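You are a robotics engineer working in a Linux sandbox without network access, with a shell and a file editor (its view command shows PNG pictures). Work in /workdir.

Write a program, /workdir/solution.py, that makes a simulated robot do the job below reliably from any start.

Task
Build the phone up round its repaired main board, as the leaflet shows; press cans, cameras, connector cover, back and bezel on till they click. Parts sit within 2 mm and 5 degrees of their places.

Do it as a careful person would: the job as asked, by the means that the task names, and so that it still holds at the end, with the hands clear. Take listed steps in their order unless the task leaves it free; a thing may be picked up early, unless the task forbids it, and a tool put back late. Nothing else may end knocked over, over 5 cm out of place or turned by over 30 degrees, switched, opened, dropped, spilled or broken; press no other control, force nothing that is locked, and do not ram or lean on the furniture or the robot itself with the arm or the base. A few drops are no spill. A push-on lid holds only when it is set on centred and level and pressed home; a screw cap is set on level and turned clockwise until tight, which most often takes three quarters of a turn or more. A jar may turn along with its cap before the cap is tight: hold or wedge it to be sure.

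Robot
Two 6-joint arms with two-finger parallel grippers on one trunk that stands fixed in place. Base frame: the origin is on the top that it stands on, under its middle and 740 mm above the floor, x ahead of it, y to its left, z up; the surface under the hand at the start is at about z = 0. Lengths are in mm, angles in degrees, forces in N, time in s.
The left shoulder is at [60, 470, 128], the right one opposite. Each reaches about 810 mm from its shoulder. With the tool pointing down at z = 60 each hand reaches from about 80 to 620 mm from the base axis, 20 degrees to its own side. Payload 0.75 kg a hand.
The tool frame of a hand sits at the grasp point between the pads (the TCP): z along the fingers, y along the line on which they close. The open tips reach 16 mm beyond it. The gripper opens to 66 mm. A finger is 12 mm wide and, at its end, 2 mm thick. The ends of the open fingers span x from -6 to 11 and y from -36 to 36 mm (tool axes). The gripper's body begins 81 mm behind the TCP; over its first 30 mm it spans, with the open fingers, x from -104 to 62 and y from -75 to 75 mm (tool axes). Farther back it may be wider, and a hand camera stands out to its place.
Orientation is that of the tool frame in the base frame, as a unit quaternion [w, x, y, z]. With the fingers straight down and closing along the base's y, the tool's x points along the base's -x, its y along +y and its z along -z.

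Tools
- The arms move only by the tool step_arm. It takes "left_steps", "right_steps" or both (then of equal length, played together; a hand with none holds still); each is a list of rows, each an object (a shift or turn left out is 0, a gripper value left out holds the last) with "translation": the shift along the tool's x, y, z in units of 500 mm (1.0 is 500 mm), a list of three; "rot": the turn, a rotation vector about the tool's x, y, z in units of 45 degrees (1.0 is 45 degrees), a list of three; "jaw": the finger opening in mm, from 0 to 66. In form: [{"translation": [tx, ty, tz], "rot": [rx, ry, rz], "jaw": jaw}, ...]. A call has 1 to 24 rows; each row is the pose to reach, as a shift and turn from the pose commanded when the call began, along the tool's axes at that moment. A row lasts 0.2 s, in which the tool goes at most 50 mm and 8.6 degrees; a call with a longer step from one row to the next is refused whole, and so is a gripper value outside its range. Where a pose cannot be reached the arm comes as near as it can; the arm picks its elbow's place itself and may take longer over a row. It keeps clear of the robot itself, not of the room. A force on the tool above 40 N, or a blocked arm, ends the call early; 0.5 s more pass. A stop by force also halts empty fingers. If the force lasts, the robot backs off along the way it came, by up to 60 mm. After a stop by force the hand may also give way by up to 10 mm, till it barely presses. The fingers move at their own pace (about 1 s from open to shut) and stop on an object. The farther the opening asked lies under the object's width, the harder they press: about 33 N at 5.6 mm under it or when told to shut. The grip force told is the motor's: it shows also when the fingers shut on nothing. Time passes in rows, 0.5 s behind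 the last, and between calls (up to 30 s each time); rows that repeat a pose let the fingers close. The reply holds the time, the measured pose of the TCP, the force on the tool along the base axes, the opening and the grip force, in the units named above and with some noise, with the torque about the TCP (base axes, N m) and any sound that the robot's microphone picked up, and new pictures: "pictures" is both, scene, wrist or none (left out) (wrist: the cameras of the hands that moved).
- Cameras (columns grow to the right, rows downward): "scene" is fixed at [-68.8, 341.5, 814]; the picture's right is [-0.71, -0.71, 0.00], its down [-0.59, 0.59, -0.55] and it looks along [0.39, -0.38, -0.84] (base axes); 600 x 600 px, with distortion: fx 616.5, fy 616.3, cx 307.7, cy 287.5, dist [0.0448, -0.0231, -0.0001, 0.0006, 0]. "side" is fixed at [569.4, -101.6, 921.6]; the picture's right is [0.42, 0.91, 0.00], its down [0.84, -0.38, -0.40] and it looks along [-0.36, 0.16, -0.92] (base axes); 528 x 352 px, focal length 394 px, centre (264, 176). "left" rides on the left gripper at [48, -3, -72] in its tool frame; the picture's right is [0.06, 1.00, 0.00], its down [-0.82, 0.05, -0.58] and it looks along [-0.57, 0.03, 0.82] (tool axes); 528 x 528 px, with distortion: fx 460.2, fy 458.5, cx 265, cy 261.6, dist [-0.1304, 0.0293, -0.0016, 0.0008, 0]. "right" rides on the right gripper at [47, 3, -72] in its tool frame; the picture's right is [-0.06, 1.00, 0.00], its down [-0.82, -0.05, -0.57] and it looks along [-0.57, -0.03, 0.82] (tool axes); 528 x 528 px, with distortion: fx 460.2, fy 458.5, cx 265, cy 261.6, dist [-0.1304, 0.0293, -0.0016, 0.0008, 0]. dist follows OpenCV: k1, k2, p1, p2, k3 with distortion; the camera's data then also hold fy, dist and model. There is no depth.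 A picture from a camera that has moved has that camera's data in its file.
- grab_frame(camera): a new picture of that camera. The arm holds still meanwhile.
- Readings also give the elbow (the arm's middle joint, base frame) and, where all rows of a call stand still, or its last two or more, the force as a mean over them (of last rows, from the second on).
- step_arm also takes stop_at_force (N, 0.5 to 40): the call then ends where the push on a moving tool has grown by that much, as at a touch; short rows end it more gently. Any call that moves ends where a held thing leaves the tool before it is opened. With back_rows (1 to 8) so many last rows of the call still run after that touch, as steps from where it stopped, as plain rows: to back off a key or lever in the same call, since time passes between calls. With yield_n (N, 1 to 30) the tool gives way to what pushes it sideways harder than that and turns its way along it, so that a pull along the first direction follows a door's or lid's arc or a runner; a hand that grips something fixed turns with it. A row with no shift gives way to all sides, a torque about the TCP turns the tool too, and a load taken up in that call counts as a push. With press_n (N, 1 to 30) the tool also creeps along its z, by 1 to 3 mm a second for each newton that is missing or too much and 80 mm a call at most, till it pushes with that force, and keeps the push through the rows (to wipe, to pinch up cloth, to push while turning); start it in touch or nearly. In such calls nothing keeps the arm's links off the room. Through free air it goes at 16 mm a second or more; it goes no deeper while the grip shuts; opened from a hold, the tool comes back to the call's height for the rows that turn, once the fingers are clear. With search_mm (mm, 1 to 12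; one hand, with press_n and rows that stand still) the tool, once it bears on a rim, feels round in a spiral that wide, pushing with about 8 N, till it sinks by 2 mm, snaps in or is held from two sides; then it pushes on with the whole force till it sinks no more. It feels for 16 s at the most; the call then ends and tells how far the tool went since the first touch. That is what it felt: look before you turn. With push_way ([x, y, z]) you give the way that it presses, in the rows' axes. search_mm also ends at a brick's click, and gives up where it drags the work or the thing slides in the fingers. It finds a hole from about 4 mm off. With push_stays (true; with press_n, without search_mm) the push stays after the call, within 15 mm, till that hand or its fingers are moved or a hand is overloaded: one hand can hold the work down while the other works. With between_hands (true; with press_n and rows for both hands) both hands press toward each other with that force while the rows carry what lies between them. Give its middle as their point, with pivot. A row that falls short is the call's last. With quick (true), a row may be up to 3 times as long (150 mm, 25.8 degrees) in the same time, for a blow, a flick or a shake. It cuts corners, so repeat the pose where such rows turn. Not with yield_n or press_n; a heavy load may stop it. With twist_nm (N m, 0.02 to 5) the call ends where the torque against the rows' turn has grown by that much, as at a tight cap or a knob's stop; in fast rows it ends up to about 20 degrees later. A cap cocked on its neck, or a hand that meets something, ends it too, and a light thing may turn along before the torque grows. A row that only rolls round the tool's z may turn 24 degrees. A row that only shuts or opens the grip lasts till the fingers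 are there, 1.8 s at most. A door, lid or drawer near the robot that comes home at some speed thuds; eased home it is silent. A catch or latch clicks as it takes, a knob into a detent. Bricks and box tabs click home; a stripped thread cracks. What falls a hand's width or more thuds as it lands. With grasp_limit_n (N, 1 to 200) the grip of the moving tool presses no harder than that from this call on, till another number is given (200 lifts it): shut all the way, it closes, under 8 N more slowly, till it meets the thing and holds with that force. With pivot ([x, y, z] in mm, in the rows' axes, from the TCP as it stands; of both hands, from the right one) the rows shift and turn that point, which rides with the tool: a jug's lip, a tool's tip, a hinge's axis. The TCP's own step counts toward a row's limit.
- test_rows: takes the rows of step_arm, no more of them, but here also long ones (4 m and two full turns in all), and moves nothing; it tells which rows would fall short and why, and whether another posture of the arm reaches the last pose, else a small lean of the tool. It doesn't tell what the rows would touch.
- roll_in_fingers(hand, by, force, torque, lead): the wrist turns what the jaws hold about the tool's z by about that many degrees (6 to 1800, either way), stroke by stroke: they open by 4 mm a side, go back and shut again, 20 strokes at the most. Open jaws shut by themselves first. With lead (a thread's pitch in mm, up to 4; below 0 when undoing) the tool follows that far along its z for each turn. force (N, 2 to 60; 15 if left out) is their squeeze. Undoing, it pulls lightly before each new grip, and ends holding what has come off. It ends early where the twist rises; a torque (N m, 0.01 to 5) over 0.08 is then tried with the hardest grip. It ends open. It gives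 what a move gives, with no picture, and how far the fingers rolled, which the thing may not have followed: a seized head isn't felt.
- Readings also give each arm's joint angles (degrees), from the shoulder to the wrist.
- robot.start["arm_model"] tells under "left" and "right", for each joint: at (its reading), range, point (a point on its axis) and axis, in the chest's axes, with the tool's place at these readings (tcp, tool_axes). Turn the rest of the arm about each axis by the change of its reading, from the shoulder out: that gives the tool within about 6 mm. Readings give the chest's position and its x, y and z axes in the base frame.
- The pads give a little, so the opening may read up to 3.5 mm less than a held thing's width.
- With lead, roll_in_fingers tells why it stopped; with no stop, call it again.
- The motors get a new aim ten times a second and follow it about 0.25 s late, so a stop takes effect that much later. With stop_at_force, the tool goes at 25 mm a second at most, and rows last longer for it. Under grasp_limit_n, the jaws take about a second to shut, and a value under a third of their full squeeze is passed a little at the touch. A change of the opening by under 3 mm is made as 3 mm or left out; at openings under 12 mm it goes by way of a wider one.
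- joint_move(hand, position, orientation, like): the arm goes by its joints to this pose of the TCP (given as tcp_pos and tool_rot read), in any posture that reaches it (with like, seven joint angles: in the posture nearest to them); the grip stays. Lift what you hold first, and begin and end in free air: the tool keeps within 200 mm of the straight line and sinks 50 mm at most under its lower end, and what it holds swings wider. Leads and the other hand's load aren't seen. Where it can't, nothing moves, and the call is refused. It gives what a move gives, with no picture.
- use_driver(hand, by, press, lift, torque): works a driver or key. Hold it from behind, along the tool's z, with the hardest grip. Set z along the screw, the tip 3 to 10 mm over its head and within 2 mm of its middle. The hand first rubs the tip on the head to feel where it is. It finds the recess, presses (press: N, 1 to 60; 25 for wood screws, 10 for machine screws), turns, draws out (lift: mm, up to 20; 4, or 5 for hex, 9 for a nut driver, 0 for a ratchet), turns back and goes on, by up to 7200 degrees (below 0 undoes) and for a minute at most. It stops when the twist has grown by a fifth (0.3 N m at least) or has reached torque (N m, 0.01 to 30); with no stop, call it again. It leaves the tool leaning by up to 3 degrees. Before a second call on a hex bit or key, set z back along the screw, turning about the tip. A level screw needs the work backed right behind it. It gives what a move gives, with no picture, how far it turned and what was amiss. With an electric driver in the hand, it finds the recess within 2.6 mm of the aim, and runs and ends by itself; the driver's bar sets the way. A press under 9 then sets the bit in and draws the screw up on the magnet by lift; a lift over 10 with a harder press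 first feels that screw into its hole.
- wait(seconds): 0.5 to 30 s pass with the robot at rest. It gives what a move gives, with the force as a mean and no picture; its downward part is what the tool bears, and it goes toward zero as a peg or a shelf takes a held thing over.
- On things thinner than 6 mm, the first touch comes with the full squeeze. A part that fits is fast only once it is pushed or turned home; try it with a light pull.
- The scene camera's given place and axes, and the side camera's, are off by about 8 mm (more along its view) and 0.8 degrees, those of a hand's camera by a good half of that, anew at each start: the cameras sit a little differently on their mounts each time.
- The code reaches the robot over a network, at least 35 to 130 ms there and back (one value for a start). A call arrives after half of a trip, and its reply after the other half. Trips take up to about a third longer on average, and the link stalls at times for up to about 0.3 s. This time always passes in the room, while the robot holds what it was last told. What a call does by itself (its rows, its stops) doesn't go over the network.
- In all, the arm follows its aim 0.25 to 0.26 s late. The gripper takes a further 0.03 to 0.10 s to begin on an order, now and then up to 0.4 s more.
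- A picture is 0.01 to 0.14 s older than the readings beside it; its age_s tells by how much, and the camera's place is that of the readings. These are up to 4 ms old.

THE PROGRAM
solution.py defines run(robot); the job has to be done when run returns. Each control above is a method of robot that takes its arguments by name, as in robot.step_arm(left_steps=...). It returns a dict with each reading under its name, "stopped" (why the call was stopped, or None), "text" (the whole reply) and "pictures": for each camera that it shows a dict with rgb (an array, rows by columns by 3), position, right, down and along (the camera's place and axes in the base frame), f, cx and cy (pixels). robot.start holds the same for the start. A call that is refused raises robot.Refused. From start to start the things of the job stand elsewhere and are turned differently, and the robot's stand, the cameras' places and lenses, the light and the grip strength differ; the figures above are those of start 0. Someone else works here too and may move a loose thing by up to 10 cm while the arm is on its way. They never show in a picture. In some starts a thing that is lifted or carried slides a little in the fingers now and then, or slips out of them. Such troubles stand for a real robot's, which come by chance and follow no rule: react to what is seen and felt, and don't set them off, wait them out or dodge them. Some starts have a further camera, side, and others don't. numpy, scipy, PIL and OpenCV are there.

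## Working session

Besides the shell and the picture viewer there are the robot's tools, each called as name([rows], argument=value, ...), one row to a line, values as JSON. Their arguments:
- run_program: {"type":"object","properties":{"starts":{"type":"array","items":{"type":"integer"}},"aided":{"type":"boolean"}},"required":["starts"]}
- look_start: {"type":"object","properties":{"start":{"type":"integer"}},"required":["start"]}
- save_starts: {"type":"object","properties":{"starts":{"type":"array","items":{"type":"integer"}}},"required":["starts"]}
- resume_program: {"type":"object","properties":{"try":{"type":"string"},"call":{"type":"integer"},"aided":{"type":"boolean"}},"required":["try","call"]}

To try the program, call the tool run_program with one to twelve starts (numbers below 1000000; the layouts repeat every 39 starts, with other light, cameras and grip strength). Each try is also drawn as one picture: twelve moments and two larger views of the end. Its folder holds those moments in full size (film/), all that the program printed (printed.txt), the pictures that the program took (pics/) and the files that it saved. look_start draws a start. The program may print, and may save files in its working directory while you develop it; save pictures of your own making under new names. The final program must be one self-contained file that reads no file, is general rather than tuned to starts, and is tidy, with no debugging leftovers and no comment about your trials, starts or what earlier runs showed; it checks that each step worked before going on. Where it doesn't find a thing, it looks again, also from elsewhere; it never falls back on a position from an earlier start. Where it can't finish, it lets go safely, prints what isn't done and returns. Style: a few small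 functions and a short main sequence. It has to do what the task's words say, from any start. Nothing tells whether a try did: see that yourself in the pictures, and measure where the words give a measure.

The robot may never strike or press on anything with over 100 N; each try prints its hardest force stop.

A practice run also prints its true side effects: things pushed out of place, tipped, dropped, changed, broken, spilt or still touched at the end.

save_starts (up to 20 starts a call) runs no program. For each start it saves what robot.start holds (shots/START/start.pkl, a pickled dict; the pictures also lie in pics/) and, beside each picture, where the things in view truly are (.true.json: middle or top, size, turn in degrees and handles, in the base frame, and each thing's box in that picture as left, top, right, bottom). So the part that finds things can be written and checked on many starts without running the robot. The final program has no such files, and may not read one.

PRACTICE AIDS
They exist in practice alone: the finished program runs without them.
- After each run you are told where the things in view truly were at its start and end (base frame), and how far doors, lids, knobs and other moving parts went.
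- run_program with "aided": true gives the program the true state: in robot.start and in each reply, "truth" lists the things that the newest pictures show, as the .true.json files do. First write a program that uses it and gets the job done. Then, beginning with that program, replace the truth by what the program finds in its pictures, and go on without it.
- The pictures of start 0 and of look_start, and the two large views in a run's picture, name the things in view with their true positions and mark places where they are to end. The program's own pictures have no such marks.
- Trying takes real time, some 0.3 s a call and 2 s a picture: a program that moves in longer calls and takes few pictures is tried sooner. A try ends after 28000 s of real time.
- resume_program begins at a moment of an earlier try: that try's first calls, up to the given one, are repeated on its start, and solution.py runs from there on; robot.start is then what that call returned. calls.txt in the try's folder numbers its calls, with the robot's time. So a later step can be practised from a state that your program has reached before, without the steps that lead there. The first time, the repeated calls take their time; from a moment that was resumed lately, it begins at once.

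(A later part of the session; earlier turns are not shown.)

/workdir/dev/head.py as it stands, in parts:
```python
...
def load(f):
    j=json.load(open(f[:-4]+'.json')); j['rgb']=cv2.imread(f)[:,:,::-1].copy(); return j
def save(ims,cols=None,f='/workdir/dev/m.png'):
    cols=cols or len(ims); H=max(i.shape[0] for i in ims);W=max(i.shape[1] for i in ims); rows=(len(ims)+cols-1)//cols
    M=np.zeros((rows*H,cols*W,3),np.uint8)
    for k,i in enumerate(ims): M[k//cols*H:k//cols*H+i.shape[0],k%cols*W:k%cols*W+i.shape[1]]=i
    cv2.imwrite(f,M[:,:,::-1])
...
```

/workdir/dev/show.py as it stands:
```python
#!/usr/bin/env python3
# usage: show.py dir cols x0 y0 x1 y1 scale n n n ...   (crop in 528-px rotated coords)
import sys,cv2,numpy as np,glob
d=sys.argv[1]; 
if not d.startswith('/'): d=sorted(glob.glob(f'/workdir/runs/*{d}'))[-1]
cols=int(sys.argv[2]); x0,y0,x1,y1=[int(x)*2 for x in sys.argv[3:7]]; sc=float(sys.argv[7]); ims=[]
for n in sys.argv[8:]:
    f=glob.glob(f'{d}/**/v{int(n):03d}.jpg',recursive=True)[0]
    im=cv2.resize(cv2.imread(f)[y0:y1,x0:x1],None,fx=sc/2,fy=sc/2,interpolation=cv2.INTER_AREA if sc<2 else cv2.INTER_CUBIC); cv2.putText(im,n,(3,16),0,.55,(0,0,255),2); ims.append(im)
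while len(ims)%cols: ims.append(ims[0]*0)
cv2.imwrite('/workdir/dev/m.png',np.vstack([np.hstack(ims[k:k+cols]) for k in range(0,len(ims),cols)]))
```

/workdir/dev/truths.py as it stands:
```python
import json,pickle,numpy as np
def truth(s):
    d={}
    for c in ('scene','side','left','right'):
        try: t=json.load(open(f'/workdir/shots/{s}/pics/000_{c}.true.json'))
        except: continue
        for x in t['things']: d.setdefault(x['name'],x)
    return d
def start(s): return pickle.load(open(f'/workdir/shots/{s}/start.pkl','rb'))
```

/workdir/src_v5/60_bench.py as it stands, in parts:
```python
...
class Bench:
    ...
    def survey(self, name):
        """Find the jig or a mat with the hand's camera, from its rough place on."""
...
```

run_program(starts=[20,21,23,24,25,26,27,28], aided=true)

```text
start 20: the program ran to its end; ended at 1343 s after 943 calls; force stops 0; side effects: none; picture: runs/041_start20/film.png
truly, at the start (base frame, mm): repaired main board middle [200.0, 190.0, 16.0], turned -75.0 degrees; phone earpiece middle [337.0, 140.0, 15.0], turned -75.0 degrees; coin motor middle [221.0, 113.0, 15.0], turned -75.0 degrees; loudspeaker box middle [368.0, 239.0, 16.0], turned -75.0 degrees; small charging board middle [386.0, 172.0, 15.0], turned -75.0 degrees; flat phone battery middle [235.0, -222.0, 15.0], turned -57.0 degrees; charging coil plate middle [302.0, -178.0, 13.0], turned -57.0 degrees; sim card carrier middle [367.0, -122.0, 15.0], turned -57.0 degrees; large shield can middle [261.0, 216.0, 14.0], turned -75.0 degrees; small shield can middle [272.0, 173.0, 14.0], turned -75.0 degrees; connector cover middle [284.0, 126.0, 14.0], turned -75.0 degrees; large camera middle [314.0, 230.0, 15.0],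 turned -75.0 degrees; small camera middle [325.0, 187.0, 15.0], turned -75.0 degrees; teal phone back middle [328.0, -274.0, 14.0], turned -57.0 degrees; camera bezel middle [410.0, -180.0, 14.0], turned -57.0 degrees; open phone frame middle [358.0, 0.0, 27.0], turned -90.0 degrees
truly, at the end (base frame, mm): repaired main board middle [200.0, 190.0, 16.0], turned -75.0 degrees; phone earpiece middle [337.0, 140.0, 15.0], turned -75.0 degrees; coin motor middle [221.0, 113.0, 15.0], turned -75.0 degrees; loudspeaker box middle [368.0, 239.0, 16.0], turned -75.0 degrees; small charging board middle [386.0, 172.0, 15.0], turned -75.0 degrees; flat phone battery middle [352.0, 0.0, 27.0], turned -90.0 degrees; charging coil plate middle [351.0, 0.0, 30.0], turned -90.0 degrees; sim card carrier middle [347.0, -71.0, 2.0], turned -73.0 degrees; large shield can middle [261.0, 216.0, 14.0], turned -75.0 degrees; small shield can middle [272.0, 173.0, 14.0], turned -75.0 degrees; connector cover middle [284.0, 126.0, 14.0], turned -75.0 degrees; large camera middle [314.0, 230.0, 15.0], turned -75.0 degrees; small camera middle [325.0, 187.0, 15.0], turned -75.0 degrees; teal phone back middle [335.0, -238.0, 12.0], turned -61.0 degrees; camera bezel middle [410.0, -180.0, 14.0], turned -57.0 degrees; small heat pad middle [275.0, -503.0, 10.0], turned -90.0 degrees
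  -58.3  13.2] tilt 30 t=381
DROP coil plate 0.57 t=428 [([345.0, -62.0, 15.0], -83.0, 27)]
coil plate: dropped
confirm coil plate True [341. -60.  15.] -> [340.7 -60.2  14.6] tilt 27 t=459
DONE coil plate t=523
DROP SIM carrier 0.49 t=564 [([343.0, -71.0, 2.0], -71.0, 0)]
SIM carrier: dropped
confirm SIM carrier True [339. -70.  -0.] -> [338.8 -69.5  -0.2] tilt 1 t=594
grip SIM carrier right [0.   0.   0.33] yaw -0 lean 0 right mat
regrip SIM carrier 12.1 [ 0.23 -0.08  0.07]
regrip SIM carrier 12.1 [ 0.12 -0.09  0.27]
regrip SIM carrier 12.1 [ 0.08 -0.08  0.12]
SIM carrier: the SIM carrier was not gripped
confirm SIM carrier True [339. -70.  -1.] -> [339.7 -69.9  -0.8] tilt 1 t=671
grip SIM carrier left [0.   0.   3.17] yaw 180 lean 28 right mat
regrip SIM carrier 12.1 [-0.24  1.57  0.12]
regrip SIM carrier 12.1 [-0.61  2.53  0.04]
regrip SIM carrier 12.1 [ 0.02 -0.51  0.09]
SIM carrier: the SIM carrier was not gripped
confirm SIM carrier True [345. -71.  -1.] -> [344.5 -72.1  -1.1] tilt 0 t=787
SIM carrier: the SIM carrier cannot be gripped where it lies
confirm SIM carrier True [344. -72.  -1.] -> [344.4 -72.   -1.1] tilt 1 t=810
SIM carrier: the SIM carrier cannot be gripped where it lies
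confirm SIM carrier True [344. -72.  -1.] -> [344.4 -72.   -1.2] tilt 1 t=835
SIM carrier: the SIM carrier cannot be gripped where it lies
confirm SIM carrier True [344. -72.  -1.] -> [344.2 -72.   -1. ] tilt 1 t=859
SIM carrier: the SIM carrier cannot be gripped where it lies
confirm SIM carrier True [344. -72.  -1.] -> [344.4 -71.9  -0.9] tilt 1 t=883
SIM carrier: the SIM carrier cannot be gripped where it lies
confirm SIM carrier True [344. -72.  -1.] -> [344.4 -71.9  -0.9] tilt 1 t=906
FAILED SIM carrier the SIM carrier would not go in [([347.0, -71.0, 2.0], -73.0, 0)]
DROP back 0.15 t=950 [([335.0, -238.0, 12.0], -61.0, 11)]
back: dropped
back: the right mat was not found
back: the right mat was not found
back: the right mat was not found
back: the right mat was not found
back: the right mat was not found
back: the right mat was not found
back: the right mat was not found
back: the right mat was not found
back: the right mat was not found
back: the right mat was not found
back: the right mat was not found
back: the right mat was not found
back: the right mat was not found
back: the right mat was not found
back: the right mat was not found
FAILED back the back would not go in [([335.0, -238.0, 12.0], -61.0, 11)]
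Not done, as the back would not go in: back, bezel

start 21: the program ran to its end; ended at 1859 s after 1209 calls; force stops 0; side effects: none; picture: runs/041_start21/film.png
truly, at the start (base frame, mm): repaired main board middle [165.0, 200.0, 16.0], turned -70.0 degrees; phone earpiece middle [307.0, 164.0, 15.0], turned -70.0 degrees; coin motor middle [193.0, 125.0, 15.0], turned -70.0 degrees; loudspeaker box middle [328.0, 265.0, 16.0], turned -70.0 degrees; small charging board middle [352.0, 200.0, 15.0], turned -70.0 degrees; flat phone battery middle [182.0, -208.0, 15.0], turned -57.0 degrees; charging coil plate middle [249.0, -165.0, 13.0], turned -57.0 degrees; sim card carrier middle [314.0, -109.0, 15.0], turned -57.0 degrees; large shield can middle [223.0, 232.0, 14.0], turned -70.0 degrees; small shield can middle [238.0, 190.0, 14.0], turned -70.0 degrees; connector cover middle [255.0, 145.0, 14.0], turned -70.0 degrees; large camera middle [274.0, 251.0, 15.0], turned -70.0 degrees; small camera middle [290.0, 209.0, 15.0], turned -70.0 degrees; teal phone back middle [275.0, -261.0, 14.0], turned -57.0 degrees; camera bezel middle [357.0, -167.0, 14.0], turned -57.0 degrees; open phone frame middle [358.0, 0.0, 27.0], turned -90.0 degrees
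truly, at the end (base frame, mm): repaired main board middle [165.0, 200.0, 16.0], turned -70.0 degrees; phone earpiece middle [307.0, 164.0, 15.0], turned -70.0 degrees; coin motor middle [193.0, 125.0, 15.0], turned -70.0 degrees; loudspeaker box middle [328.0, 265.0, 16.0], turned -70.0 degrees; small charging board middle [352.0, 200.0, 15.0], turned -70.0 degrees; flat phone battery middle [352.0, 0.0, 27.0], turned -90.0 degrees; charging coil plate middle [364.0, 0.0, 31.0], turned 90.0 degrees; sim card carrier middle [416.0, -203.0, 7.0], turned 48.0 degrees; large shield can middle [223.0, 232.0, 14.0], turned -70.0 degrees; small shield can middle [238.0, 190.0, 14.0], turned -70.0 degrees; connector cover middle [255.0, 145.0, 14.0], turned -70.0 degrees; large camera middle [274.0, 251.0, 15.0], turned -70.0 degrees; small camera middle [290.0, 209.0, 15.0], turned -70.0 degrees; teal phone back middle [301.0, -193.0, 15.0], turned -21.0 degrees; camera bezel middle [357.0, -166.0, 14.0], turned -56.0 degrees; small heat pad middle [275.0, -503.0, 10.0], turned -90.0 degrees
]
coil plate: dropped
confirm coil plate True [290. -90.   8.] -> [289.5 -90.3   8.5] tilt 19 t=321
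grip coil plate left [ 0.    0.   -2.08] yaw -0 lean 0 battery
coil plate: the left hand cannot reach there
coil plate: the battery is not where it should be
confirm coil plate True [360.   0.  30.] -> [360.    1.1  30. ] tilt 2 t=463
DONE coil plate t=463
regrip SIM carrier 24.7 [ 0.02 -0.03 -1.18]
SIM carrier: the right hand cannot reach there
BAD placed SIM carrier on right mat [ 0.02 -0.39 -0.01 -0.12 -0.16  0.74]
confirm SIM carrier True [ 310. -108.   13.] -> [ 310.1 -107.9   12.8] tilt 0 t=587
BAD placed SIM carrier on right mat [ 0.07 -0.44  0.1   0.26 -0.03  0.39]
BAD placed SIM carrier on right mat [ 0.08 -0.14 -0.03  0.32 -0.16 -0.36]
BAD placed SIM carrier on right mat [ 0.07  0.   -0.25  0.19 -0.15 -0.18]
BAD placed SIM carrier on right mat [ 0.05  0.13 -0.21  0.02  0.05 -0.49]
BAD placed SIM carrier on right mat [-0.13 -0.1   0.04  0.27  0.13  0.1 ]
BAD placed SIM carrier on right mat [-0.08 -0.11  0.12  0.08  0.18  0.17]
BAD placed SIM carrier on right mat [ 0.17 -0.58  0.09  0.23 -0.03  0.81]
SIM carrier: the right mat is not where it should be
BAD placed SIM carrier on right mat [ 0.13  0.39 -0.07  0.07  0.05 -0.64]
confirm SIM carrier True [ 311. -108.   13.] -> [ 310.8 -107.7   12.7] tilt 0 t=1064
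BAD placed SIM carrier on right mat [ 0.18  0.12 -0.24  0.05  0.03 -0.66]
BAD placed SIM carrier on right mat [ 0.17  0.07 -0.12  0.32 -0.15 -0.42]
BAD placed SIM carrier on right mat [-0.05  0.02 -0.01  0.37 -0.05  0.35]
BAD placed SIM carrier on right mat [ 0.13 -0.36  0.08  0.17  0.22  0.13]
BAD placed SIM carrier on right mat [-0.12  0.09 -0.06  0.14  0.02 -0.5 ]
FAILED SIM carrier the SIM carrier would not go in [([314.0, -109.0, 15.0], -58.0, 0)]
DROP back 0.27 t=1392 [([301.0, -193.0, 15.0], -21.0, 3)]
back: dropped
back: the right mat was not found
back: the right mat was not found
back: the right mat was not found
back: the right mat was not found
back: the right mat was not found
back: the right mat was not found
back: the right mat was not found
back: the right mat was not found
back: the right mat was not found
back: the right mat was not found
back: the right mat was not found
back: the right mat was not found
back: the right mat was not found
back: the right mat was not found
back: the right mat was not found
FAILED back the back would not go in [([301.0, -193.0, 15.0], -21.0, 3)]
Not done, as the back would not go in: back, bezel

start 23: the program ran to its end; ended at 1461 s after 952 calls; force stops 0; side effects: none; picture: runs/041_start23/film.png
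truly, at the start (base frame, mm): repaired main board middle [169.0, 204.0, 16.0], turned -108.0 degrees; phone earpiece middle [258.0, 88.0, 15.0], turned -108.0 degrees; coin motor middle [145.0, 127.0, 15.0], turned -108.0 degrees; loudspeaker box middle [338.0, 155.0, 16.0], turned -108.0 degrees; small charging board middle [316.0, 88.0, 15.0], turned -108.0 degrees; flat phone battery middle [259.0, -178.0, 15.0], turned -93.0 degrees; charging coil plate middle [339.0, -182.0, 13.0], turned -93.0 degrees; sim card carrier middle [424.0, -174.0, 15.0], turned -93.0 degrees; large shield can middle [234.0, 193.0, 14.0], turned -108.0 degrees; small shield can middle [221.0, 150.0, 14.0], turned -108.0 degrees; connector cover middle [206.0, 105.0, 14.0], turned -108.0 degrees; large camera middle [287.0, 176.0, 15.0], turned -108.0 degrees; small camera middle [273.0, 133.0, 15.0], turned -108.0 degrees; teal phone back middle [305.0, -275.0, 14.0], turned -93.0 degrees; camera bezel middle [426.0, -246.0, 14.0], turned -93.0 degrees; open phone frame middle [358.0, -50.0, 27.0], turned -90.0 degrees
truly, at the end (base frame, mm): repaired main board middle [169.0, 204.0, 16.0], turned -108.0 degrees; phone earpiece middle [258.0, 88.0, 15.0], turned -108.0 degrees; coin motor middle [145.0, 127.0, 15.0], turned -108.0 degrees; loudspeaker box middle [338.0, 155.0, 16.0], turned -108.0 degrees; small charging board middle [316.0, 88.0, 15.0], turned -108.0 degrees; flat phone battery middle [351.0, -50.0, 27.0], turned -90.0 degrees; charging coil plate middle [352.0, -50.0, 30.0], turned -90.0 degrees; sim card carrier middle [387.0, -179.0, 7.0], turned -160.0 degrees; large shield can middle [234.0, 193.0, 14.0], turned -108.0 degrees; small shield can middle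 [221.0, 150.0, 14.0], turned -108.0 degrees; connector cover middle [206.0, 105.0, 14.0], turned -108.0 degrees; large camera middle [287.0, 176.0, 15.0], turned -108.0 degrees; small camera middle [273.0, 133.0, 15.0], turned -108.0 degrees; teal phone back middle [318.0, -213.0, 11.0], turned -95.0 degrees; camera bezel middle [426.0, -245.0, 14.0], turned -92.0 degrees; wide parts board middle [336.0, -231.0, 7.0], turned -93.0 degrees
tilt 2 t=552
grip SIM carrier right [0.   0.   0.58] yaw -0 lean 0 right mat
regrip SIM carrier 12.2 [-0.22 -0.15  0.08]
regrip SIM carrier 12.2 [-0.91 -0.11  0.04]
regrip SIM carrier 12.2 [-0.7  -0.17  0.1 ]
SIM carrier: the SIM carrier was not gripped
confirm SIM carrier True [ 392. -146.    5.] -> [ 391.  -146.3    5.1] tilt 1 t=633
grip SIM carrier right [0.   0.   0.17] yaw 90 lean 0 right mat
SIM carrier: the right mat is not where it should be
SIM carrier: the right mat is not where it should be
SIM carrier: the right mat is not where it should be
SIM carrier: the right mat is not where it should be
SIM carrier: stopped (right hand): the held thing left the tool
confirm SIM carrier True [ 384. -210.    5.] -> [ 384.3 -210.1    5.5] tilt 1 t=774
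grip SIM carrier right [ 0.    0.   -0.37] yaw -0 lean 0 right mat
SIM carrier: the SIM carrier is not where it should be
confirm SIM carrier False [ 384. -210.    6.] -> [ 384.4 -209.9    5.6] tilt 1 t=804
confirm SIM carrier True [ 391. -180.    5.] -> [ 391.2 -180.3    5. ] tilt 2 t=813
grip SIM carrier right [0.   0.   0.35] yaw -0 lean 0 right mat
regrip SIM carrier 12.2 [ 0.42 -0.17  0.25]
regrip SIM carrier 12.2 [ 0.33 -0.06  0.2 ]
regrip SIM carrier 12.2 [ 0.11 -0.04  0.36]
SIM carrier: the SIM carrier was not gripped
confirm SIM carrier True [ 392. -181.    5.] -> [ 391.6 -180.8    5.4] tilt 2 t=882
grip SIM carrier right [ 0.    0.   -0.16] yaw -0 lean 0 right mat
regrip SIM carrier 12.2 [ 0.78 -0.06  0.47]
regrip SIM carrier 12.2 [ 0.35 -0.06  0.19]
regrip SIM carrier 12.2 [-0.13 -0.07  0.42]
SIM carrier: the SIM carrier was not gripped
confirm SIM carrier True [ 391. -179.    5.] -> [ 391.1 -179.5    6. ] tilt 2 t=988
FAILED SIM carrier the SIM carrier would not go in [([387.0, -179.0, 7.0], -160.0, 0)]
DROP back 0.29 t=1025 [([318.0, -213.0, 11.0], -95.0, 9)]
back: dropped
back: the right mat was not found
back: the right mat was not found
back: the right mat was not found
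back: the right mat was not found
back: the right mat was not found
back: the right mat was not found
back: the right mat was not found
back: the right mat was not found
back: the right mat was not found
back: the right mat was not found
back: the right mat was not found
back: the right mat was not found
back: the right mat was not found
back: the right mat was not found
back: the right mat was not found
FAILED back the back would not go in [([318.0, -213.0, 11.0], -95.0, 9)]
Not done, as the back would not go in: back, bezel

start 24: the program ran to its end; ended at 1604 s after 1119 calls; force stops 0; side effects: none; picture: runs/041_start24/film.png
truly, at the start (base frame, mm): repaired main board middle [184.0, 196.0, 16.0], turned -106.0 degrees; phone earpiece middle [277.0, 84.0, 15.0], turned -106.0 degrees; coin motor middle [162.0, 119.0, 15.0], turned -106.0 degrees; loudspeaker box middle [354.0, 154.0, 16.0], turned -106.0 degrees; small charging board middle [335.0, 87.0, 15.0], turned -106.0 degrees; flat phone battery middle [188.0, -193.0, 15.0], turned -98.0 degrees; charging coil plate middle [267.0, -205.0, 13.0], turned -98.0 degrees; sim card carrier middle [353.0, -206.0, 15.0], turned -98.0 degrees; large shield can middle [249.0, 188.0, 14.0], turned -106.0 degrees; small shield can middle [237.0, 145.0, 14.0], turned -106.0 degrees; connector cover middle [224.0, 99.0, 14.0], turned -106.0 degrees; large camera middle [302.0, 174.0, 15.0], turned -106.0 degrees; small camera middle [290.0, 130.0, 15.0], turned -106.0 degrees; teal phone back middle [224.0, -295.0, 14.0], turned -98.0 degrees; camera bezel middle [347.0, -278.0, 14.0], turned -98.0 degrees; open phone frame middle [308.0, -50.0, 27.0], turned -90.0 degrees
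truly, at the end (base frame, mm): repaired main board middle [184.0, 196.0, 16.0], turned -106.0 degrees; phone earpiece middle [277.0, 84.0, 15.0], turned -106.0 degrees; coin motor middle [162.0, 119.0, 15.0], turned -106.0 degrees; loudspeaker box middle [354.0, 154.0, 16.0], turned -106.0 degrees; small charging board middle [335.0, 87.0, 15.0], turned -106.0 degrees; flat phone battery middle [302.0, -49.0, 27.0], turned -90.0 degrees; charging coil plate middle [302.0, -51.0, 30.0], turned -90.0 degrees; sim card carrier middle [266.0, -69.0, 27.0], turned -90.0 degrees; large shield can middle [249.0, 188.0, 14.0], turned -106.0 degrees; small shield can middle [237.0, 145.0, 14.0], turned -106.0 degrees; connector cover middle [224.0, 99.0, 14.0], turned -106.0 degrees; large camera middle [302.0, 174.0, 15.0], turned -106.0 degrees; small camera middle [290.0, 130.0, 15.0], turned -106.0 degrees; teal phone back middle [297.0, -121.0, 6.0], turned -91.0 degrees; camera bezel middle [349.0, -278.0, 14.0], turned -98.0 degrees; wide parts board middle [261.0, -255.0, 7.0], turned -98.0 degrees
plate was not gripped
confirm coil plate True [298. -53.  31.] -> [297.9 -52.6  30.9] tilt 1 t=691
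grip coil plate right [ 0.    0.   -0.44] yaw -0 lean 0 battery
regrip coil plate 55.3 [-0.48 -0.8  -0.27]
regrip coil plate 55.9 [-0.2  -0.56 -0.78]
regrip coil plate 0.0 [-0.05 -0.14  1.32]
coil plate: the coil plate was not gripped
confirm coil plate True [298. -53.  31.] -> [298.  -52.5  30.6] tilt 2 t=774
FAILED coil plate the coil plate would not go in [([302.0, -52.0, 30.0], -90.0, 2)]
DROP SIM carrier 0.72 t=811 [([291.0, -112.0, 7.0], -87.0, 25)]
SIM carrier: dropped
confirm SIM carrier True [ 287. -112.    5.] -> [ 286.9 -112.     5.1] tilt 25 t=843
grip SIM carrier right [ 6.3  -0.   -0.22] yaw -0 lean 0 right mat
regrip SIM carrier 14.4 [0.54 0.85 0.37]
regrip SIM carrier 14.6 [-0.37 -0.71  0.15]
BAD placed SIM carrier on right mat [-0.22 -0.03 -0.11  0.18 -0.13 -1.  ]
SIM carrier: it does not go into its slot
BAD placed SIM carrier on right mat [-0.01 -0.43 -0.43 -0.04 -0.48 -0.74]
confirm SIM carrier True [ 348. -207.   13.] -> [ 348.6 -207.4   12.6] tilt 1 t=1082
DONE SIM carrier t=1201
DROP back 0.74 t=1237 [([293.0, -120.0, 7.0], -91.0, 10)]
back: dropped
confirm back True [ 289. -122.    6.] -> [ 288.9 -121.6    5.8] tilt 10 t=1269
back: the back cannot be gripped where it lies
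confirm back True [ 289. -122.    6.] -> [ 288.7 -121.6    5.9] tilt 10 t=1293
back: the back cannot be gripped where it lies
confirm back True [ 289. -122.    6.] -> [ 288.7 -121.6    5.9] tilt 10 t=1317
grip back right [ 0.   36.1   0.42] yaw -90 lean 0 frame
regrip back 42.4 [8.5  1.03 0.95]
regrip back 48.5 [5.47 0.37 0.13]
back: stopped in row 7 (right hand): the held thing left the tool
confirm back True [ 288. -123.    5.] -> [ 288.4 -123.5    5.5] tilt 10 t=1430
grip back right [ 0.   36.1   0.33] yaw -90 lean 0 frame
DROP back 0.26 t=1492 [([297.0, -121.0, 6.0], -91.0, 10)]
back: dropped
confirm back True [ 293. -122.    5.] -> [ 293.  -122.3    5.4] tilt 10 t=1522
back: the back cannot be gripped where it lies
confirm back True [ 293. -122.    5.] -> [ 293.  -122.3    5.4] tilt 10 t=1547
back: the back cannot be gripped where it lies
confirm back True [ 293. -122.    5.] -> [ 293.1 -122.3    5.6] tilt 10 t=1571
back: the back cannot be gripped where it lies
confirm back True [ 293. -122.    6.] -> [ 293.1 -122.3    5.6] tilt 10 t=1596
FAILED back the back would not go in [([297.0, -121.0, 6.0], -91.0, 10)]
Not done, as the back would not go in: back, bezel

start 25: the program ran to its end; ended at 40 s after 22 calls; force stops 0; side effects: none; picture: runs/041_start25/film.png
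truly, at the start (base frame, mm): repaired main board middle [255.0, 249.0, 16.0], turned -110.0 degrees; phone earpiece middle [340.0, 130.0, 15.0], turned -110.0 degrees; coin motor middle [228.0, 173.0, 15.0], turned -110.0 degrees; loudspeaker box middle [422.0, 195.0, 16.0], turned -110.0 degrees; small charging board middle [398.0, 129.0, 15.0], turned -110.0 degrees; flat phone battery middle [260.0, -222.0, 15.0], turned -69.0 degrees; charging coil plate middle [334.0, -193.0, 13.0], turned -69.0 degrees; sim card carrier middle [409.0, -151.0, 15.0], turned -69.0 degrees; large shield can middle [320.0, 236.0, 14.0], turned -110.0 degrees; small shield can middle [305.0, 194.0, 14.0], turned -110.0 degrees; connector cover middle [289.0, 149.0, 14.0], turned -110.0 degrees; large camera middle [372.0, 218.0, 15.0], turned -110.0 degrees; small camera middle [357.0, 175.0, 15.0], turned -110.0 degrees; teal phone back middle [341.0, -293.0, 14.0], turned -69.0 degrees; camera bezel middle [440.0, -216.0, 14.0], turned -69.0 degrees; open phone frame middle [358.0, 0.0, 27.0], turned -90.0 degrees
truly, at the end (base frame, mm): repaired main board middle [255.0, 249.0, 16.0], turned -110.0 degrees; loudspeaker box middle [422.0, 195.0, 16.0], turned -110.0 degrees; small charging board middle [398.0, 129.0, 15.0], turned -110.0 degrees; flat phone battery middle [260.0, -222.0, 15.0], turned -69.0 degrees; charging coil plate middle [334.0, -193.0, 13.0], turned -69.0 degrees; sim card carrier middle [409.0, -151.0, 15.0], turned -69.0 degrees; large shield can middle [320.0, 236.0, 14.0], turned -110.0 degrees; small shield can middle [305.0, 194.0, 14.0], turned -110.0 degrees; connector cover middle [289.0, 149.0, 14.0], turned -110.0 degrees; large camera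 middle [372.0, 218.0, 15.0], turned -110.0 degrees; teal phone back middle [341.0, -293.0, 14.0], turned -69.0 degrees; camera bezel middle [440.0, -216.0, 14.0], turned -69.0 degrees; small heat pad middle [275.0, -503.0, 10.0], turned -90.0 degrees; black spacer middle [343.0, -477.0, 10.0], turned -90.0 degrees; wide parts board middle [353.0, -240.0, 7.0], turned -69.0 degrees; thumb nut middle [391.0, -477.0, 12.0], turned -90.0 degrees
Not done, as the left mat was not found: battery, coil plate, SIM carrier, back, bezel

start 26: the program ran to its end; ended at 1495 s after 1023 calls; force stops 0; side effects: none; picture: runs/041_start26/film.png
truly, at the start (base frame, mm): repaired main board middle [210.0, 206.0, 16.0], turned -108.0 degrees; phone earpiece middle [299.0, 90.0, 15.0], turned -108.0 degrees; coin motor middle [185.0, 129.0, 15.0], turned -108.0 degrees; loudspeaker box middle [378.0, 157.0, 16.0], turned -108.0 degrees; small charging board middle [356.0, 90.0, 15.0], turned -108.0 degrees; flat phone battery middle [119.0, -212.0, 15.0], turned -86.0 degrees; charging coil plate middle [199.0, -207.0, 13.0], turned -86.0 degrees; sim card carrier middle [283.0, -190.0, 15.0], turned -86.0 degrees; large shield can middle [275.0, 195.0, 14.0], turned -108.0 degrees; small shield can middle [261.0, 152.0, 14.0], turned -108.0 degrees; connector cover middle [246.0, 107.0, 14.0], turned -108.0 degrees; large camera middle [327.0, 178.0, 15.0], turned -108.0 degrees; small camera middle [313.0, 136.0, 15.0], turned -108.0 degrees; teal phone back middle [175.0, -304.0, 14.0], turned -86.0 degrees; camera bezel middle [292.0, -261.0, 14.0], turned -86.0 degrees; small parts board middle [280.0, 146.0, 7.0], turned -108.0 degrees
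truly, at the end (base frame, mm): repaired main board middle [210.0, 206.0, 16.0], turned -108.0 degrees; phone earpiece middle [299.0, 90.0, 15.0], turned -108.0 degrees; coin motor middle [185.0, 129.0, 15.0], turned -108.0 degrees; loudspeaker box middle [378.0, 157.0, 16.0], turned -108.0 degrees; small charging board middle [356.0, 90.0, 15.0], turned -108.0 degrees; flat phone battery middle [302.0, -50.0, 27.0], turned -90.0 degrees; charging coil plate middle [302.0, -50.0, 30.0], turned -90.0 degrees; sim card carrier middle [210.0, -139.0, 2.0], turned -67.0 degrees; large shield can middle [275.0, 195.0, 14.0], turned -108.0 degrees; small shield can middle [261.0, 152.0, 14.0], turned -108.0 degrees; connector cover middle [246.0, 107.0, 14.0], turned -108.0 degrees; large camera middle [327.0, 178.0, 15.0], turned -108.0 degrees; small camera middle [313.0, 136.0, 15.0], turned -108.0 degrees; teal phone back middle [211.0, -232.0, 12.0], turned -80.0 degrees; camera bezel middle [292.0, -245.0, 8.0], turned 104.0 degrees; wide parts board middle [202.0, -257.0, 7.0], turned -86.0 degrees
egrip SIM carrier 12.3 [ 0.39 -0.01  0.33]
SIM carrier: the SIM carrier was not gripped
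confirm SIM carrier True [ 270. -136.   -1.] -> [ 270.1 -135.8   -0.7] tilt 1 t=622
grip SIM carrier right [0.   0.   0.83] yaw -0 lean 0 right mat
regrip SIM carrier 12.3 [ 0.7  -0.14  0.06]
regrip SIM carrier 12.3 [ 0.42 -0.12 -0.07]
regrip SIM carrier 12.3 [ 0.45 -0.13  0.05]
SIM carrier: the SIM carrier was not gripped
confirm SIM carrier False [ 268. -133.   -1.] -> [ 267.6 -132.5   -0.8] tilt 1 t=705
confirm SIM carrier True [ 212. -135.   -0.] -> [ 211.8 -134.2   -0.3] tilt 1 t=716
grip SIM carrier right [0.   0.   0.45] yaw -0 lean 0 right mat
regrip SIM carrier 12.3 [-0.34 -0.18  0.4 ]
regrip SIM carrier 12.3 [-0.07 -0.15  0.4 ]
regrip SIM carrier 12.3 [-0.08 -0.18  0.47]
SIM carrier: the SIM carrier was not gripped
confirm SIM carrier True [ 210. -134.   -1.] -> [ 209.7 -134.6   -0.7] tilt 1 t=808
grip SIM carrier right [0.  0.  0.9] yaw -0 lean 0 right mat
regrip SIM carrier 12.3 [-0.13 -0.16  0.33]
regrip SIM carrier 12.3 [-0.22 -0.17  0.17]
regrip SIM carrier 12.3 [-0.27 -0.16  0.08]
SIM carrier: the SIM carrier was not gripped
confirm SIM carrier True [ 208. -136.   -1.] -> [ 208.5 -136.3   -0.9] tilt 2 t=892
grip SIM carrier left [-6.06  0.    3.39] yaw 180 lean 32 right mat
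regrip SIM carrier 12.3 [-0.15 -0.28  0.36]
regrip SIM carrier 12.0 [ 0.01 -0.06  0.59]
regrip SIM carrier 12.3 [-0.47  0.11  0.27]
SIM carrier: the SIM carrier was not gripped
confirm SIM carrier True [ 208. -139.   -1.] -> [ 209.  -138.2   -0.9] tilt 0 t=1002
SIM carrier: the SIM carrier cannot be gripped where it lies
confirm SIM carrier True [ 209. -138.   -1.] -> [ 209.1 -138.2   -1. ] tilt 0 t=1026
FAILED SIM carrier the SIM carrier would not go in [([210.0, -139.0, 2.0], -67.0, 0)]
DROP back 0.27 t=1061 [([211.0, -232.0, 12.0], -80.0, 12)]
back: dropped
back: the right mat was not found
back: the right mat was not found
back: the right mat was not found
back: the right mat was not found
back: the right mat was not found
back: the right mat was not found
back: the right mat was not found
back: the right mat was not found
back: the right mat was not found
back: the right mat was not found
back: the right mat was not found
back: the right mat was not found
back: the right mat was not found
back: the right mat was not found
back: the right mat was not found
FAILED back the back would not go in [([211.0, -232.0, 12.0], -80.0, 12)]
Not done, as the back would not go in: back, bezel

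start 27: the program ran to its end; ended at 1241 s after 809 calls; force stops 0; side effects: none; picture: runs/041_start27/film.png
truly, at the start (base frame, mm): repaired main board middle [147.0, 187.0, 16.0], turned -90.0 degrees; phone earpiece middle [268.0, 105.0, 15.0], turned -90.0 degrees; coin motor middle [148.0, 107.0, 15.0], turned -90.0 degrees; loudspeaker box middle [322.0, 194.0, 16.0], turned -90.0 degrees; small charging board middle [323.0, 124.0, 15.0], turned -90.0 degrees; flat phone battery middle [238.0, -161.0, 15.0], turned -101.0 degrees; charging coil plate middle [316.0, -176.0, 13.0], turned -101.0 degrees; sim card carrier middle [402.0, -181.0, 15.0], turned -101.0 degrees; large shield can middle [212.0, 198.0, 14.0], turned -90.0 degrees; small shield can middle [213.0, 153.0, 14.0], turned -90.0 degrees; connector cover middle [213.0, 105.0, 14.0], turned -90.0 degrees; large camera middle [267.0, 198.0, 15.0], turned -90.0 degrees; small camera middle [268.0, 153.0, 15.0], turned -90.0 degrees; teal phone back middle [269.0, -264.0, 14.0], turned -101.0 degrees; camera bezel middle [393.0, -252.0, 14.0], turned -101.0 degrees; open phone frame middle [308.0, -50.0, 27.0], turned -90.0 degrees
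truly, at the end (base frame, mm): repaired main board middle [147.0, 187.0, 16.0], turned -90.0 degrees; phone earpiece middle [268.0, 105.0, 15.0], turned -90.0 degrees; coin motor middle [148.0, 107.0, 15.0], turned -90.0 degrees; loudspeaker box middle [322.0, 194.0, 16.0], turned -90.0 degrees; small charging board middle [323.0, 124.0, 15.0], turned -90.0 degrees; flat phone battery middle [302.0, -49.0, 27.0], turned -90.0 degrees; charging coil plate middle [302.0, -50.0, 30.0], turned -90.0 degrees; sim card carrier middle [273.0, -96.0, 15.0], turned 13.0 degrees; large shield can middle [212.0, 198.0, 14.0], turned -90.0 degrees; small shield can middle [213.0, 153.0, 14.0], turned -90.0 degrees; connector cover middle [213.0, 105.0, 14.0], turned -90.0 degrees; large camera middle [267.0, 198.0, 15.0], turned -90.0 degrees; small camera middle [268.0, 153.0, 15.0], turned -90.0 degrees; teal phone back middle [283.0, -198.0, 12.0], turned -99.0 degrees; camera bezel middle [393.0, -252.0, 14.0], turned -101.0 degrees; wide parts board middle [307.0, -226.0, 7.0], turned -101.0 degrees
0.    0.   -0.74] yaw -0 lean 0 battery
coil plate: stopped in row 5 (right hand): the held thing left the tool
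confirm coil plate True [306. -55.  31.] -> [305.7 -55.5  30.9] tilt 4 t=310
grip coil plate right [13.43 -0.   -0.78] yaw -0 lean 0 battery
DROP coil plate 0.21 t=346 [([302.0, -59.0, 31.0], -90.0, 4)]
coil plate: dropped
confirm coil plate True [305. -56.  31.] -> [305.5 -56.   30.9] tilt 4 t=376
grip coil plate right [13.43 -0.   -0.86] yaw -0 lean 0 battery
coil plate: stopped in row 6 (right hand): the held thing left the tool
confirm coil plate True [306. -55.  31.] -> [305.8 -55.2  30.8] tilt 3 t=436
grip coil plate right [13.43 -0.   -0.53] yaw -0 lean 0 battery
regrip coil plate 51.2 [ 0.11 -0.05  0.03]
DONE coil plate t=515
DROP SIM carrier 0.81 t=554 [([273.0, -96.0, 15.0], 13.0, 90)]
SIM carrier: dropped
confirm SIM carrier True [271. -66.  30.] -> [271.2 -65.8  27.5] tilt 2 t=587
SIM carrier: the SIM carrier cannot be gripped where it lies
confirm SIM carrier False [271. -66.  27.] -> [269.8 -65.7  27.1] tilt 2 t=614
confirm SIM carrier True [271. -66.  30.] -> [271.1 -65.7  28.1] tilt 1 t=626
SIM carrier: the SIM carrier cannot be gripped where it lies
confirm SIM carrier True [271. -66.  28.] -> [271.  -65.7  27.9] tilt 1 t=650
SIM carrier: the SIM carrier cannot be gripped where it lies
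confirm SIM carrier True [271. -66.  28.] -> [271.1 -65.6  27.4] tilt 1 t=674
SIM carrier: the SIM carrier cannot be gripped where it lies
confirm SIM carrier True [271. -66.  27.] -> [269.5 -65.7  27.4] tilt 1 t=698
SIM carrier: the SIM carrier cannot be gripped where it lies
confirm SIM carrier False [269. -66.  27.] -> [269.3 -65.6  27.2] tilt 1 t=726
confirm SIM carrier True [270. -66.  30.] -> [270.9 -65.6  27.2] tilt 1 t=737
DONE SIM carrier t=771
DROP back 0.32 t=806 [([283.0, -198.0, 12.0], -99.0, 11)]
back: dropped
back: the right mat was not found
back: the right mat was not found
back: the right mat was not found
back: the right mat was not found
back: the right mat was not found
back: the right mat was not found
back: the right mat was not found
back: the right mat was not found
back: the right mat was not found
back: the right mat was not found
back: the right mat was not found
back: the right mat was not found
back: the right mat was not found
back: the right mat was not found
back: the right mat was not found
FAILED back the back would not go in [([283.0, -198.0, 12.0], -99.0, 11)]
Not done, as the back would not go in: back, bezel

start 28: the program ran to its end; ended at 1421 s after 957 calls; force stops 0; side effects: none; picture: runs/041_start28/film.png
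truly, at the start (base frame, mm): repaired main board middle [217.0, 177.0, 16.0], turned -87.0 degrees; phone earpiece middle [341.0, 100.0, 15.0], turned -87.0 degrees; coin motor middle [221.0, 97.0, 15.0], turned -87.0 degrees; loudspeaker box middle [391.0, 191.0, 16.0], turned -87.0 degrees; small charging board middle [395.0, 121.0, 15.0], turned -87.0 degrees; flat phone battery middle [206.0, -230.0, 15.0], turned -78.0 degrees; charging coil plate middle [284.0, -214.0, 13.0], turned -78.0 degrees; sim card carrier middle [365.0, -184.0, 15.0], turned -78.0 degrees; large shield can middle [281.0, 190.0, 14.0], turned -87.0 degrees; small shield can middle [283.0, 145.0, 14.0], turned -87.0 degrees; connector cover middle [286.0, 97.0, 14.0], turned -87.0 degrees; large camera middle [336.0, 193.0, 15.0], turned -87.0 degrees; small camera middle [338.0, 148.0, 15.0], turned -87.0 degrees; teal phone back middle [275.0, -313.0, 14.0], turned -78.0 degrees; camera bezel middle [385.0, -253.0, 14.0], turned -78.0 degrees; open phone frame middle [308.0, -50.0, 27.0], turned -90.0 degrees
truly, at the end (base frame, mm): repaired main board middle [217.0, 177.0, 16.0], turned -87.0 degrees; phone earpiece middle [341.0, 100.0, 15.0], turned -87.0 degrees; coin motor middle [221.0, 97.0, 15.0], turned -87.0 degrees; loudspeaker box middle [391.0, 191.0, 16.0], turned -87.0 degrees; small charging board middle [395.0, 121.0, 15.0], turned -87.0 degrees; flat phone battery middle [301.0, -51.0, 27.0], turned -90.0 degrees; charging coil plate middle [301.0, -51.0, 30.0], turned -90.0 degrees; sim card carrier middle [319.0, -142.0, 2.0], turned -107.0 degrees; large shield can middle [281.0, 190.0, 14.0], turned -87.0 degrees; small shield can middle [283.0, 145.0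, 14.0], turned -87.0 degrees; connector cover middle [286.0, 97.0, 14.0], turned -87.0 degrees; large camera middle [336.0, 193.0, 15.0], turned -87.0 degrees; small camera middle [338.0, 148.0, 15.0], turned -87.0 degrees; teal phone back middle [308.0, -50.0, 32.0], turned -90.0 degrees; camera bezel middle [350.0, -32.0, 34.0], turned -90.0 degrees; wide parts board middle [295.0, -262.0, 7.0], turned -78.0 degrees
0.19]
SIM carrier: the SIM carrier was not gripped
confirm SIM carrier True [ 327. -138.   -1.] -> [ 327.  -138.4   -0.7] tilt 1 t=574
grip SIM carrier right [0.   0.   0.87] yaw -0 lean 0 right mat
regrip SIM carrier 12.2 [-0.02 -0.04  0.15]
regrip SIM carrier 12.2 [ 0.13 -0.1   0.19]
regrip SIM carrier 12.2 [ 0.63 -0.14  0.45]
SIM carrier: the SIM carrier was not gripped
confirm SIM carrier True [ 327. -139.   -1.] -> [ 327.3 -139.3   -0.8] tilt 1 t=648
grip SIM carrier right [0.   0.   0.88] yaw -0 lean 0 right mat
regrip SIM carrier 12.2 [ 0.18 -0.05  0.22]
regrip SIM carrier 12.2 [ 0.05 -0.1   0.17]
regrip SIM carrier 12.2 [-0.26 -0.12  0.12]
SIM carrier: the SIM carrier was not gripped
confirm SIM carrier True [ 325. -139.   -1.] -> [ 325.3 -138.8   -1. ] tilt 1 t=730
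SIM carrier: the SIM carrier cannot be gripped where it lies
confirm SIM carrier True [ 325. -139.   -1.] -> [ 325.4 -138.9   -0.8] tilt 1 t=754
grip SIM carrier right [-6.3   0.    0.84] yaw -0 lean 0 right mat
regrip SIM carrier 12.2 [-0.26 -0.03  0.35]
regrip SIM carrier 12.2 [ 0.07 -0.01  0.13]
regrip SIM carrier 12.2 [0.73 0.01 0.18]
SIM carrier: the SIM carrier was not gripped
confirm SIM carrier True [ 321. -138.   -1.] -> [ 321.2 -138.    -0.9] tilt 1 t=849
grip SIM carrier right [-6.3   0.    0.85] yaw -0 lean 0 right mat
regrip SIM carrier 12.4 [-0.21  0.06  0.22]
regrip SIM carrier 12.2 [-0.02 -0.02  0.27]
regrip SIM carrier 12.2 [-0.79  0.02  0.33]
SIM carrier: the SIM carrier was not gripped
confirm SIM carrier True [ 316. -137.   -1.] -> [ 316.5 -137.3   -0.9] tilt 1 t=952
grip SIM carrier left [-5.45  0.    4.09] yaw 180 lean 40 right mat
SIM carrier: the SIM carrier is not where it should be
confirm SIM carrier True [ 316. -137.   -1.] -> [ 316.  -136.6   -0.3] tilt 1 t=1025
FAILED SIM carrier the SIM carrier would not go in [([311.0, -134.0, 2.0], -80.0, 0)]
DROP back 0.76 t=1066 [([298.0, -121.0, 14.0], -85.0, 12)]
back: dropped
confirm back True [ 303. -123.   14.] -> [ 302.8 -123.1   13.7] tilt 12 t=1096
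DROP back 0.46 t=1130 [([314.0, -128.0, 8.0], -87.0, 3)]
back: dropped
confirm back True [ 318. -131.    7.] -> [ 318.3 -130.7    7.3] tilt 4 t=1159
grip back right [ -0.   -36.1   -0.78] yaw -90 lean 0 frame
DONE back t=1255
DROP bezel 0.60 t=1292 [([359.0, -124.0, 1.0], -118.0, 0)]
bezel: dropped
confirm bezel True [ 364. -127.    0.] -> [ 364.2 -126.8    0. ] tilt 2 t=1321
grip bezel right [0.  0.  0.2] yaw -0 lean 0 back
DONE bezel t=1417
The phone is built up.
```

```bash
cd /workdir
cut -c1-150 runs/041_start25/full.txt | tail -32; python3 dev/show.py 041_start25 3 0 0 528 528 .8 6 7 8
```

```text
  v001 fingers          n  84 share 0.97 [-7.01  6.36  3.47  0.33  0.07 -0.35] sd [4.54 3.39 5.48 0.41] 0.0s g0
  v002 fingers          n  84 share 0.95 [ 6.99  1.65 -6.24 -0.09  0.1  -0.18] sd [4.54 3.39 5.48 0.41] 0.0s g1
  v003 right mat        n 246 share 0.83 [-0.17 -1.14  0.01 -0.39 -3.08  1.1 ] sd [ 5.  5. 10.  3.] 0.7s g2
  v003 right mat        n 205 share 0.83 [-0.04 -0.06  0.04  0.04 -0.07 -0.01] sd [1.25 1.25 2.5  0.75] 0.2s g1
  v004 fingers          n  84 share 0.73 [-0.01  0.    0.    0.01  0.01 -0.01] sd [0.08 0.05 0.12 0.14] 0.0s g3
  v005 jig              n 537 share 0.83 [ 0.28  0.05  0.79  0.27 -0.14 -0.77] sd [ 5.  5. 10.  3.] 0.7s g0
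  v005 jig              n 438 share 0.87 [-0.01 -0.01 -0.01 -0.   -0.02 -0.02] sd [1.25 1.25 2.5  0.75] 0.2s g2
  v006 jig              n 505 share 0.86 [ 0.04 -0.08 -0.03 -0.   -0.02 -0.  ] sd [0.3  0.29 0.34 0.15] 0.1s g0
  v006 frame            n1201 share 0.74 [-0.16 -0.02  0.01  0.02 -0.02 -0.03] sd [0.46 0.46 0.25 0.37] 0.1s g0
  v007 left mat         n  97 share 0.28 [ 5.98 -4.97 -1.04 -4.25 -3.54 -1.13] sd [ 5.  5. 10.  3.] 0.4s g0
  v007 left mat         n 143 share 0.23 [-0.31  0.2   1.02 -0.2  -0.02  0.01] sd [1.25 1.25 2.5  0.75] 0.2s g0
  v007 left mat         n  89 share 0.26 [ 0.73 -1.6  -8.88  1.16  1.44 -0.21] sd [ 5.  5. 10.  3.] 0.4s g0
  v007 left mat         n   6 share nan None sd [1.25 1.25 2.5  0.75] 0.1s g0
  v007 left mat         n 126 share 0.45 [ 0.33 -4.27 -1.53  3.01  0.69  3.36] sd [ 5.  5. 10.  3.] 0.6s g0
  v007 left mat         n  70 share 0.27 [-0.33 -0.75  1.97  0.08  0.03 -0.1 ] sd [1.25 1.25 2.5  0.75] 0.1s g0
  v008 left mat         n 279 share 0.29 [-3.97  1.45 13.93 -2.17 -5.03 -1.49] sd [ 5.  5. 10.  3.] 0.8s g0
  v008 left mat         n 410 share 0.20 [ 0.   -0.01  0.07  0.05 -0.03  0.03] sd [1.25 1.25 2.5  0.75] 0.2s g0
  v008 left mat         n 456 share 0.25 [-14.58  -3.06  -1.71  -1.87   4.27   6.37] sd [ 5.  5. 10.  3.] 0.8s g0
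  v008 left mat         n 356 share 0.21 [-0.02 -0.08  0.2   0.1   0.07  0.04] sd [1.25 1.25 2.5  0.75] 0.2s g0
  v008 left mat         n 252 share 0.26 [-5.4  -3.39 14.   -1.1  -5.    1.68] sd [ 5.  5. 10.  3.] 0.6s g0
  v008 left mat         n 383 share 0.23 [-0.19  0.07  0.03 -0.12 -0.15 -0.01] sd [1.25 1.25 2.5  0.75] 0.2s g0
Not done, as the left mat was not found: battery, coil plate, SIM carrier, back, bezel
```

```bash
cd /workdir; ls runs/041_start25/pics/*.png; cat > dev/t1.py <<'E'
from head import *
import glob
fs=sorted(glob.glob('/workdir/runs/041_start25/pics/*.png'))
ims=[]
for f in fs:
    if f.endswith('scene.png') or (f.endswith('left.png') and '/000' not in f):
        im=load(f)['rgb']; ims.append(cv2.resize(im,(450,450)) if 'scene' in f else cv2.resize(im[::-1,::-1],(450,450)))
save(ims,4)
E
cd dev; python3 t1.py
```

```text
runs/041_start25/pics/000_left.png
runs/041_start25/pics/000_right.png
runs/041_start25/pics/000_scene.png
runs/041_start25/pics/000_side.png
runs/041_start25/pics/003_scene.png
runs/041_start25/pics/005_right.png
runs/041_start25/pics/009_right.png
runs/041_start25/pics/013_right.png
runs/041_start25/pics/014_right.png
runs/041_start25/pics/020_left.png
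runs/041_start25/pics/023_left.png
```

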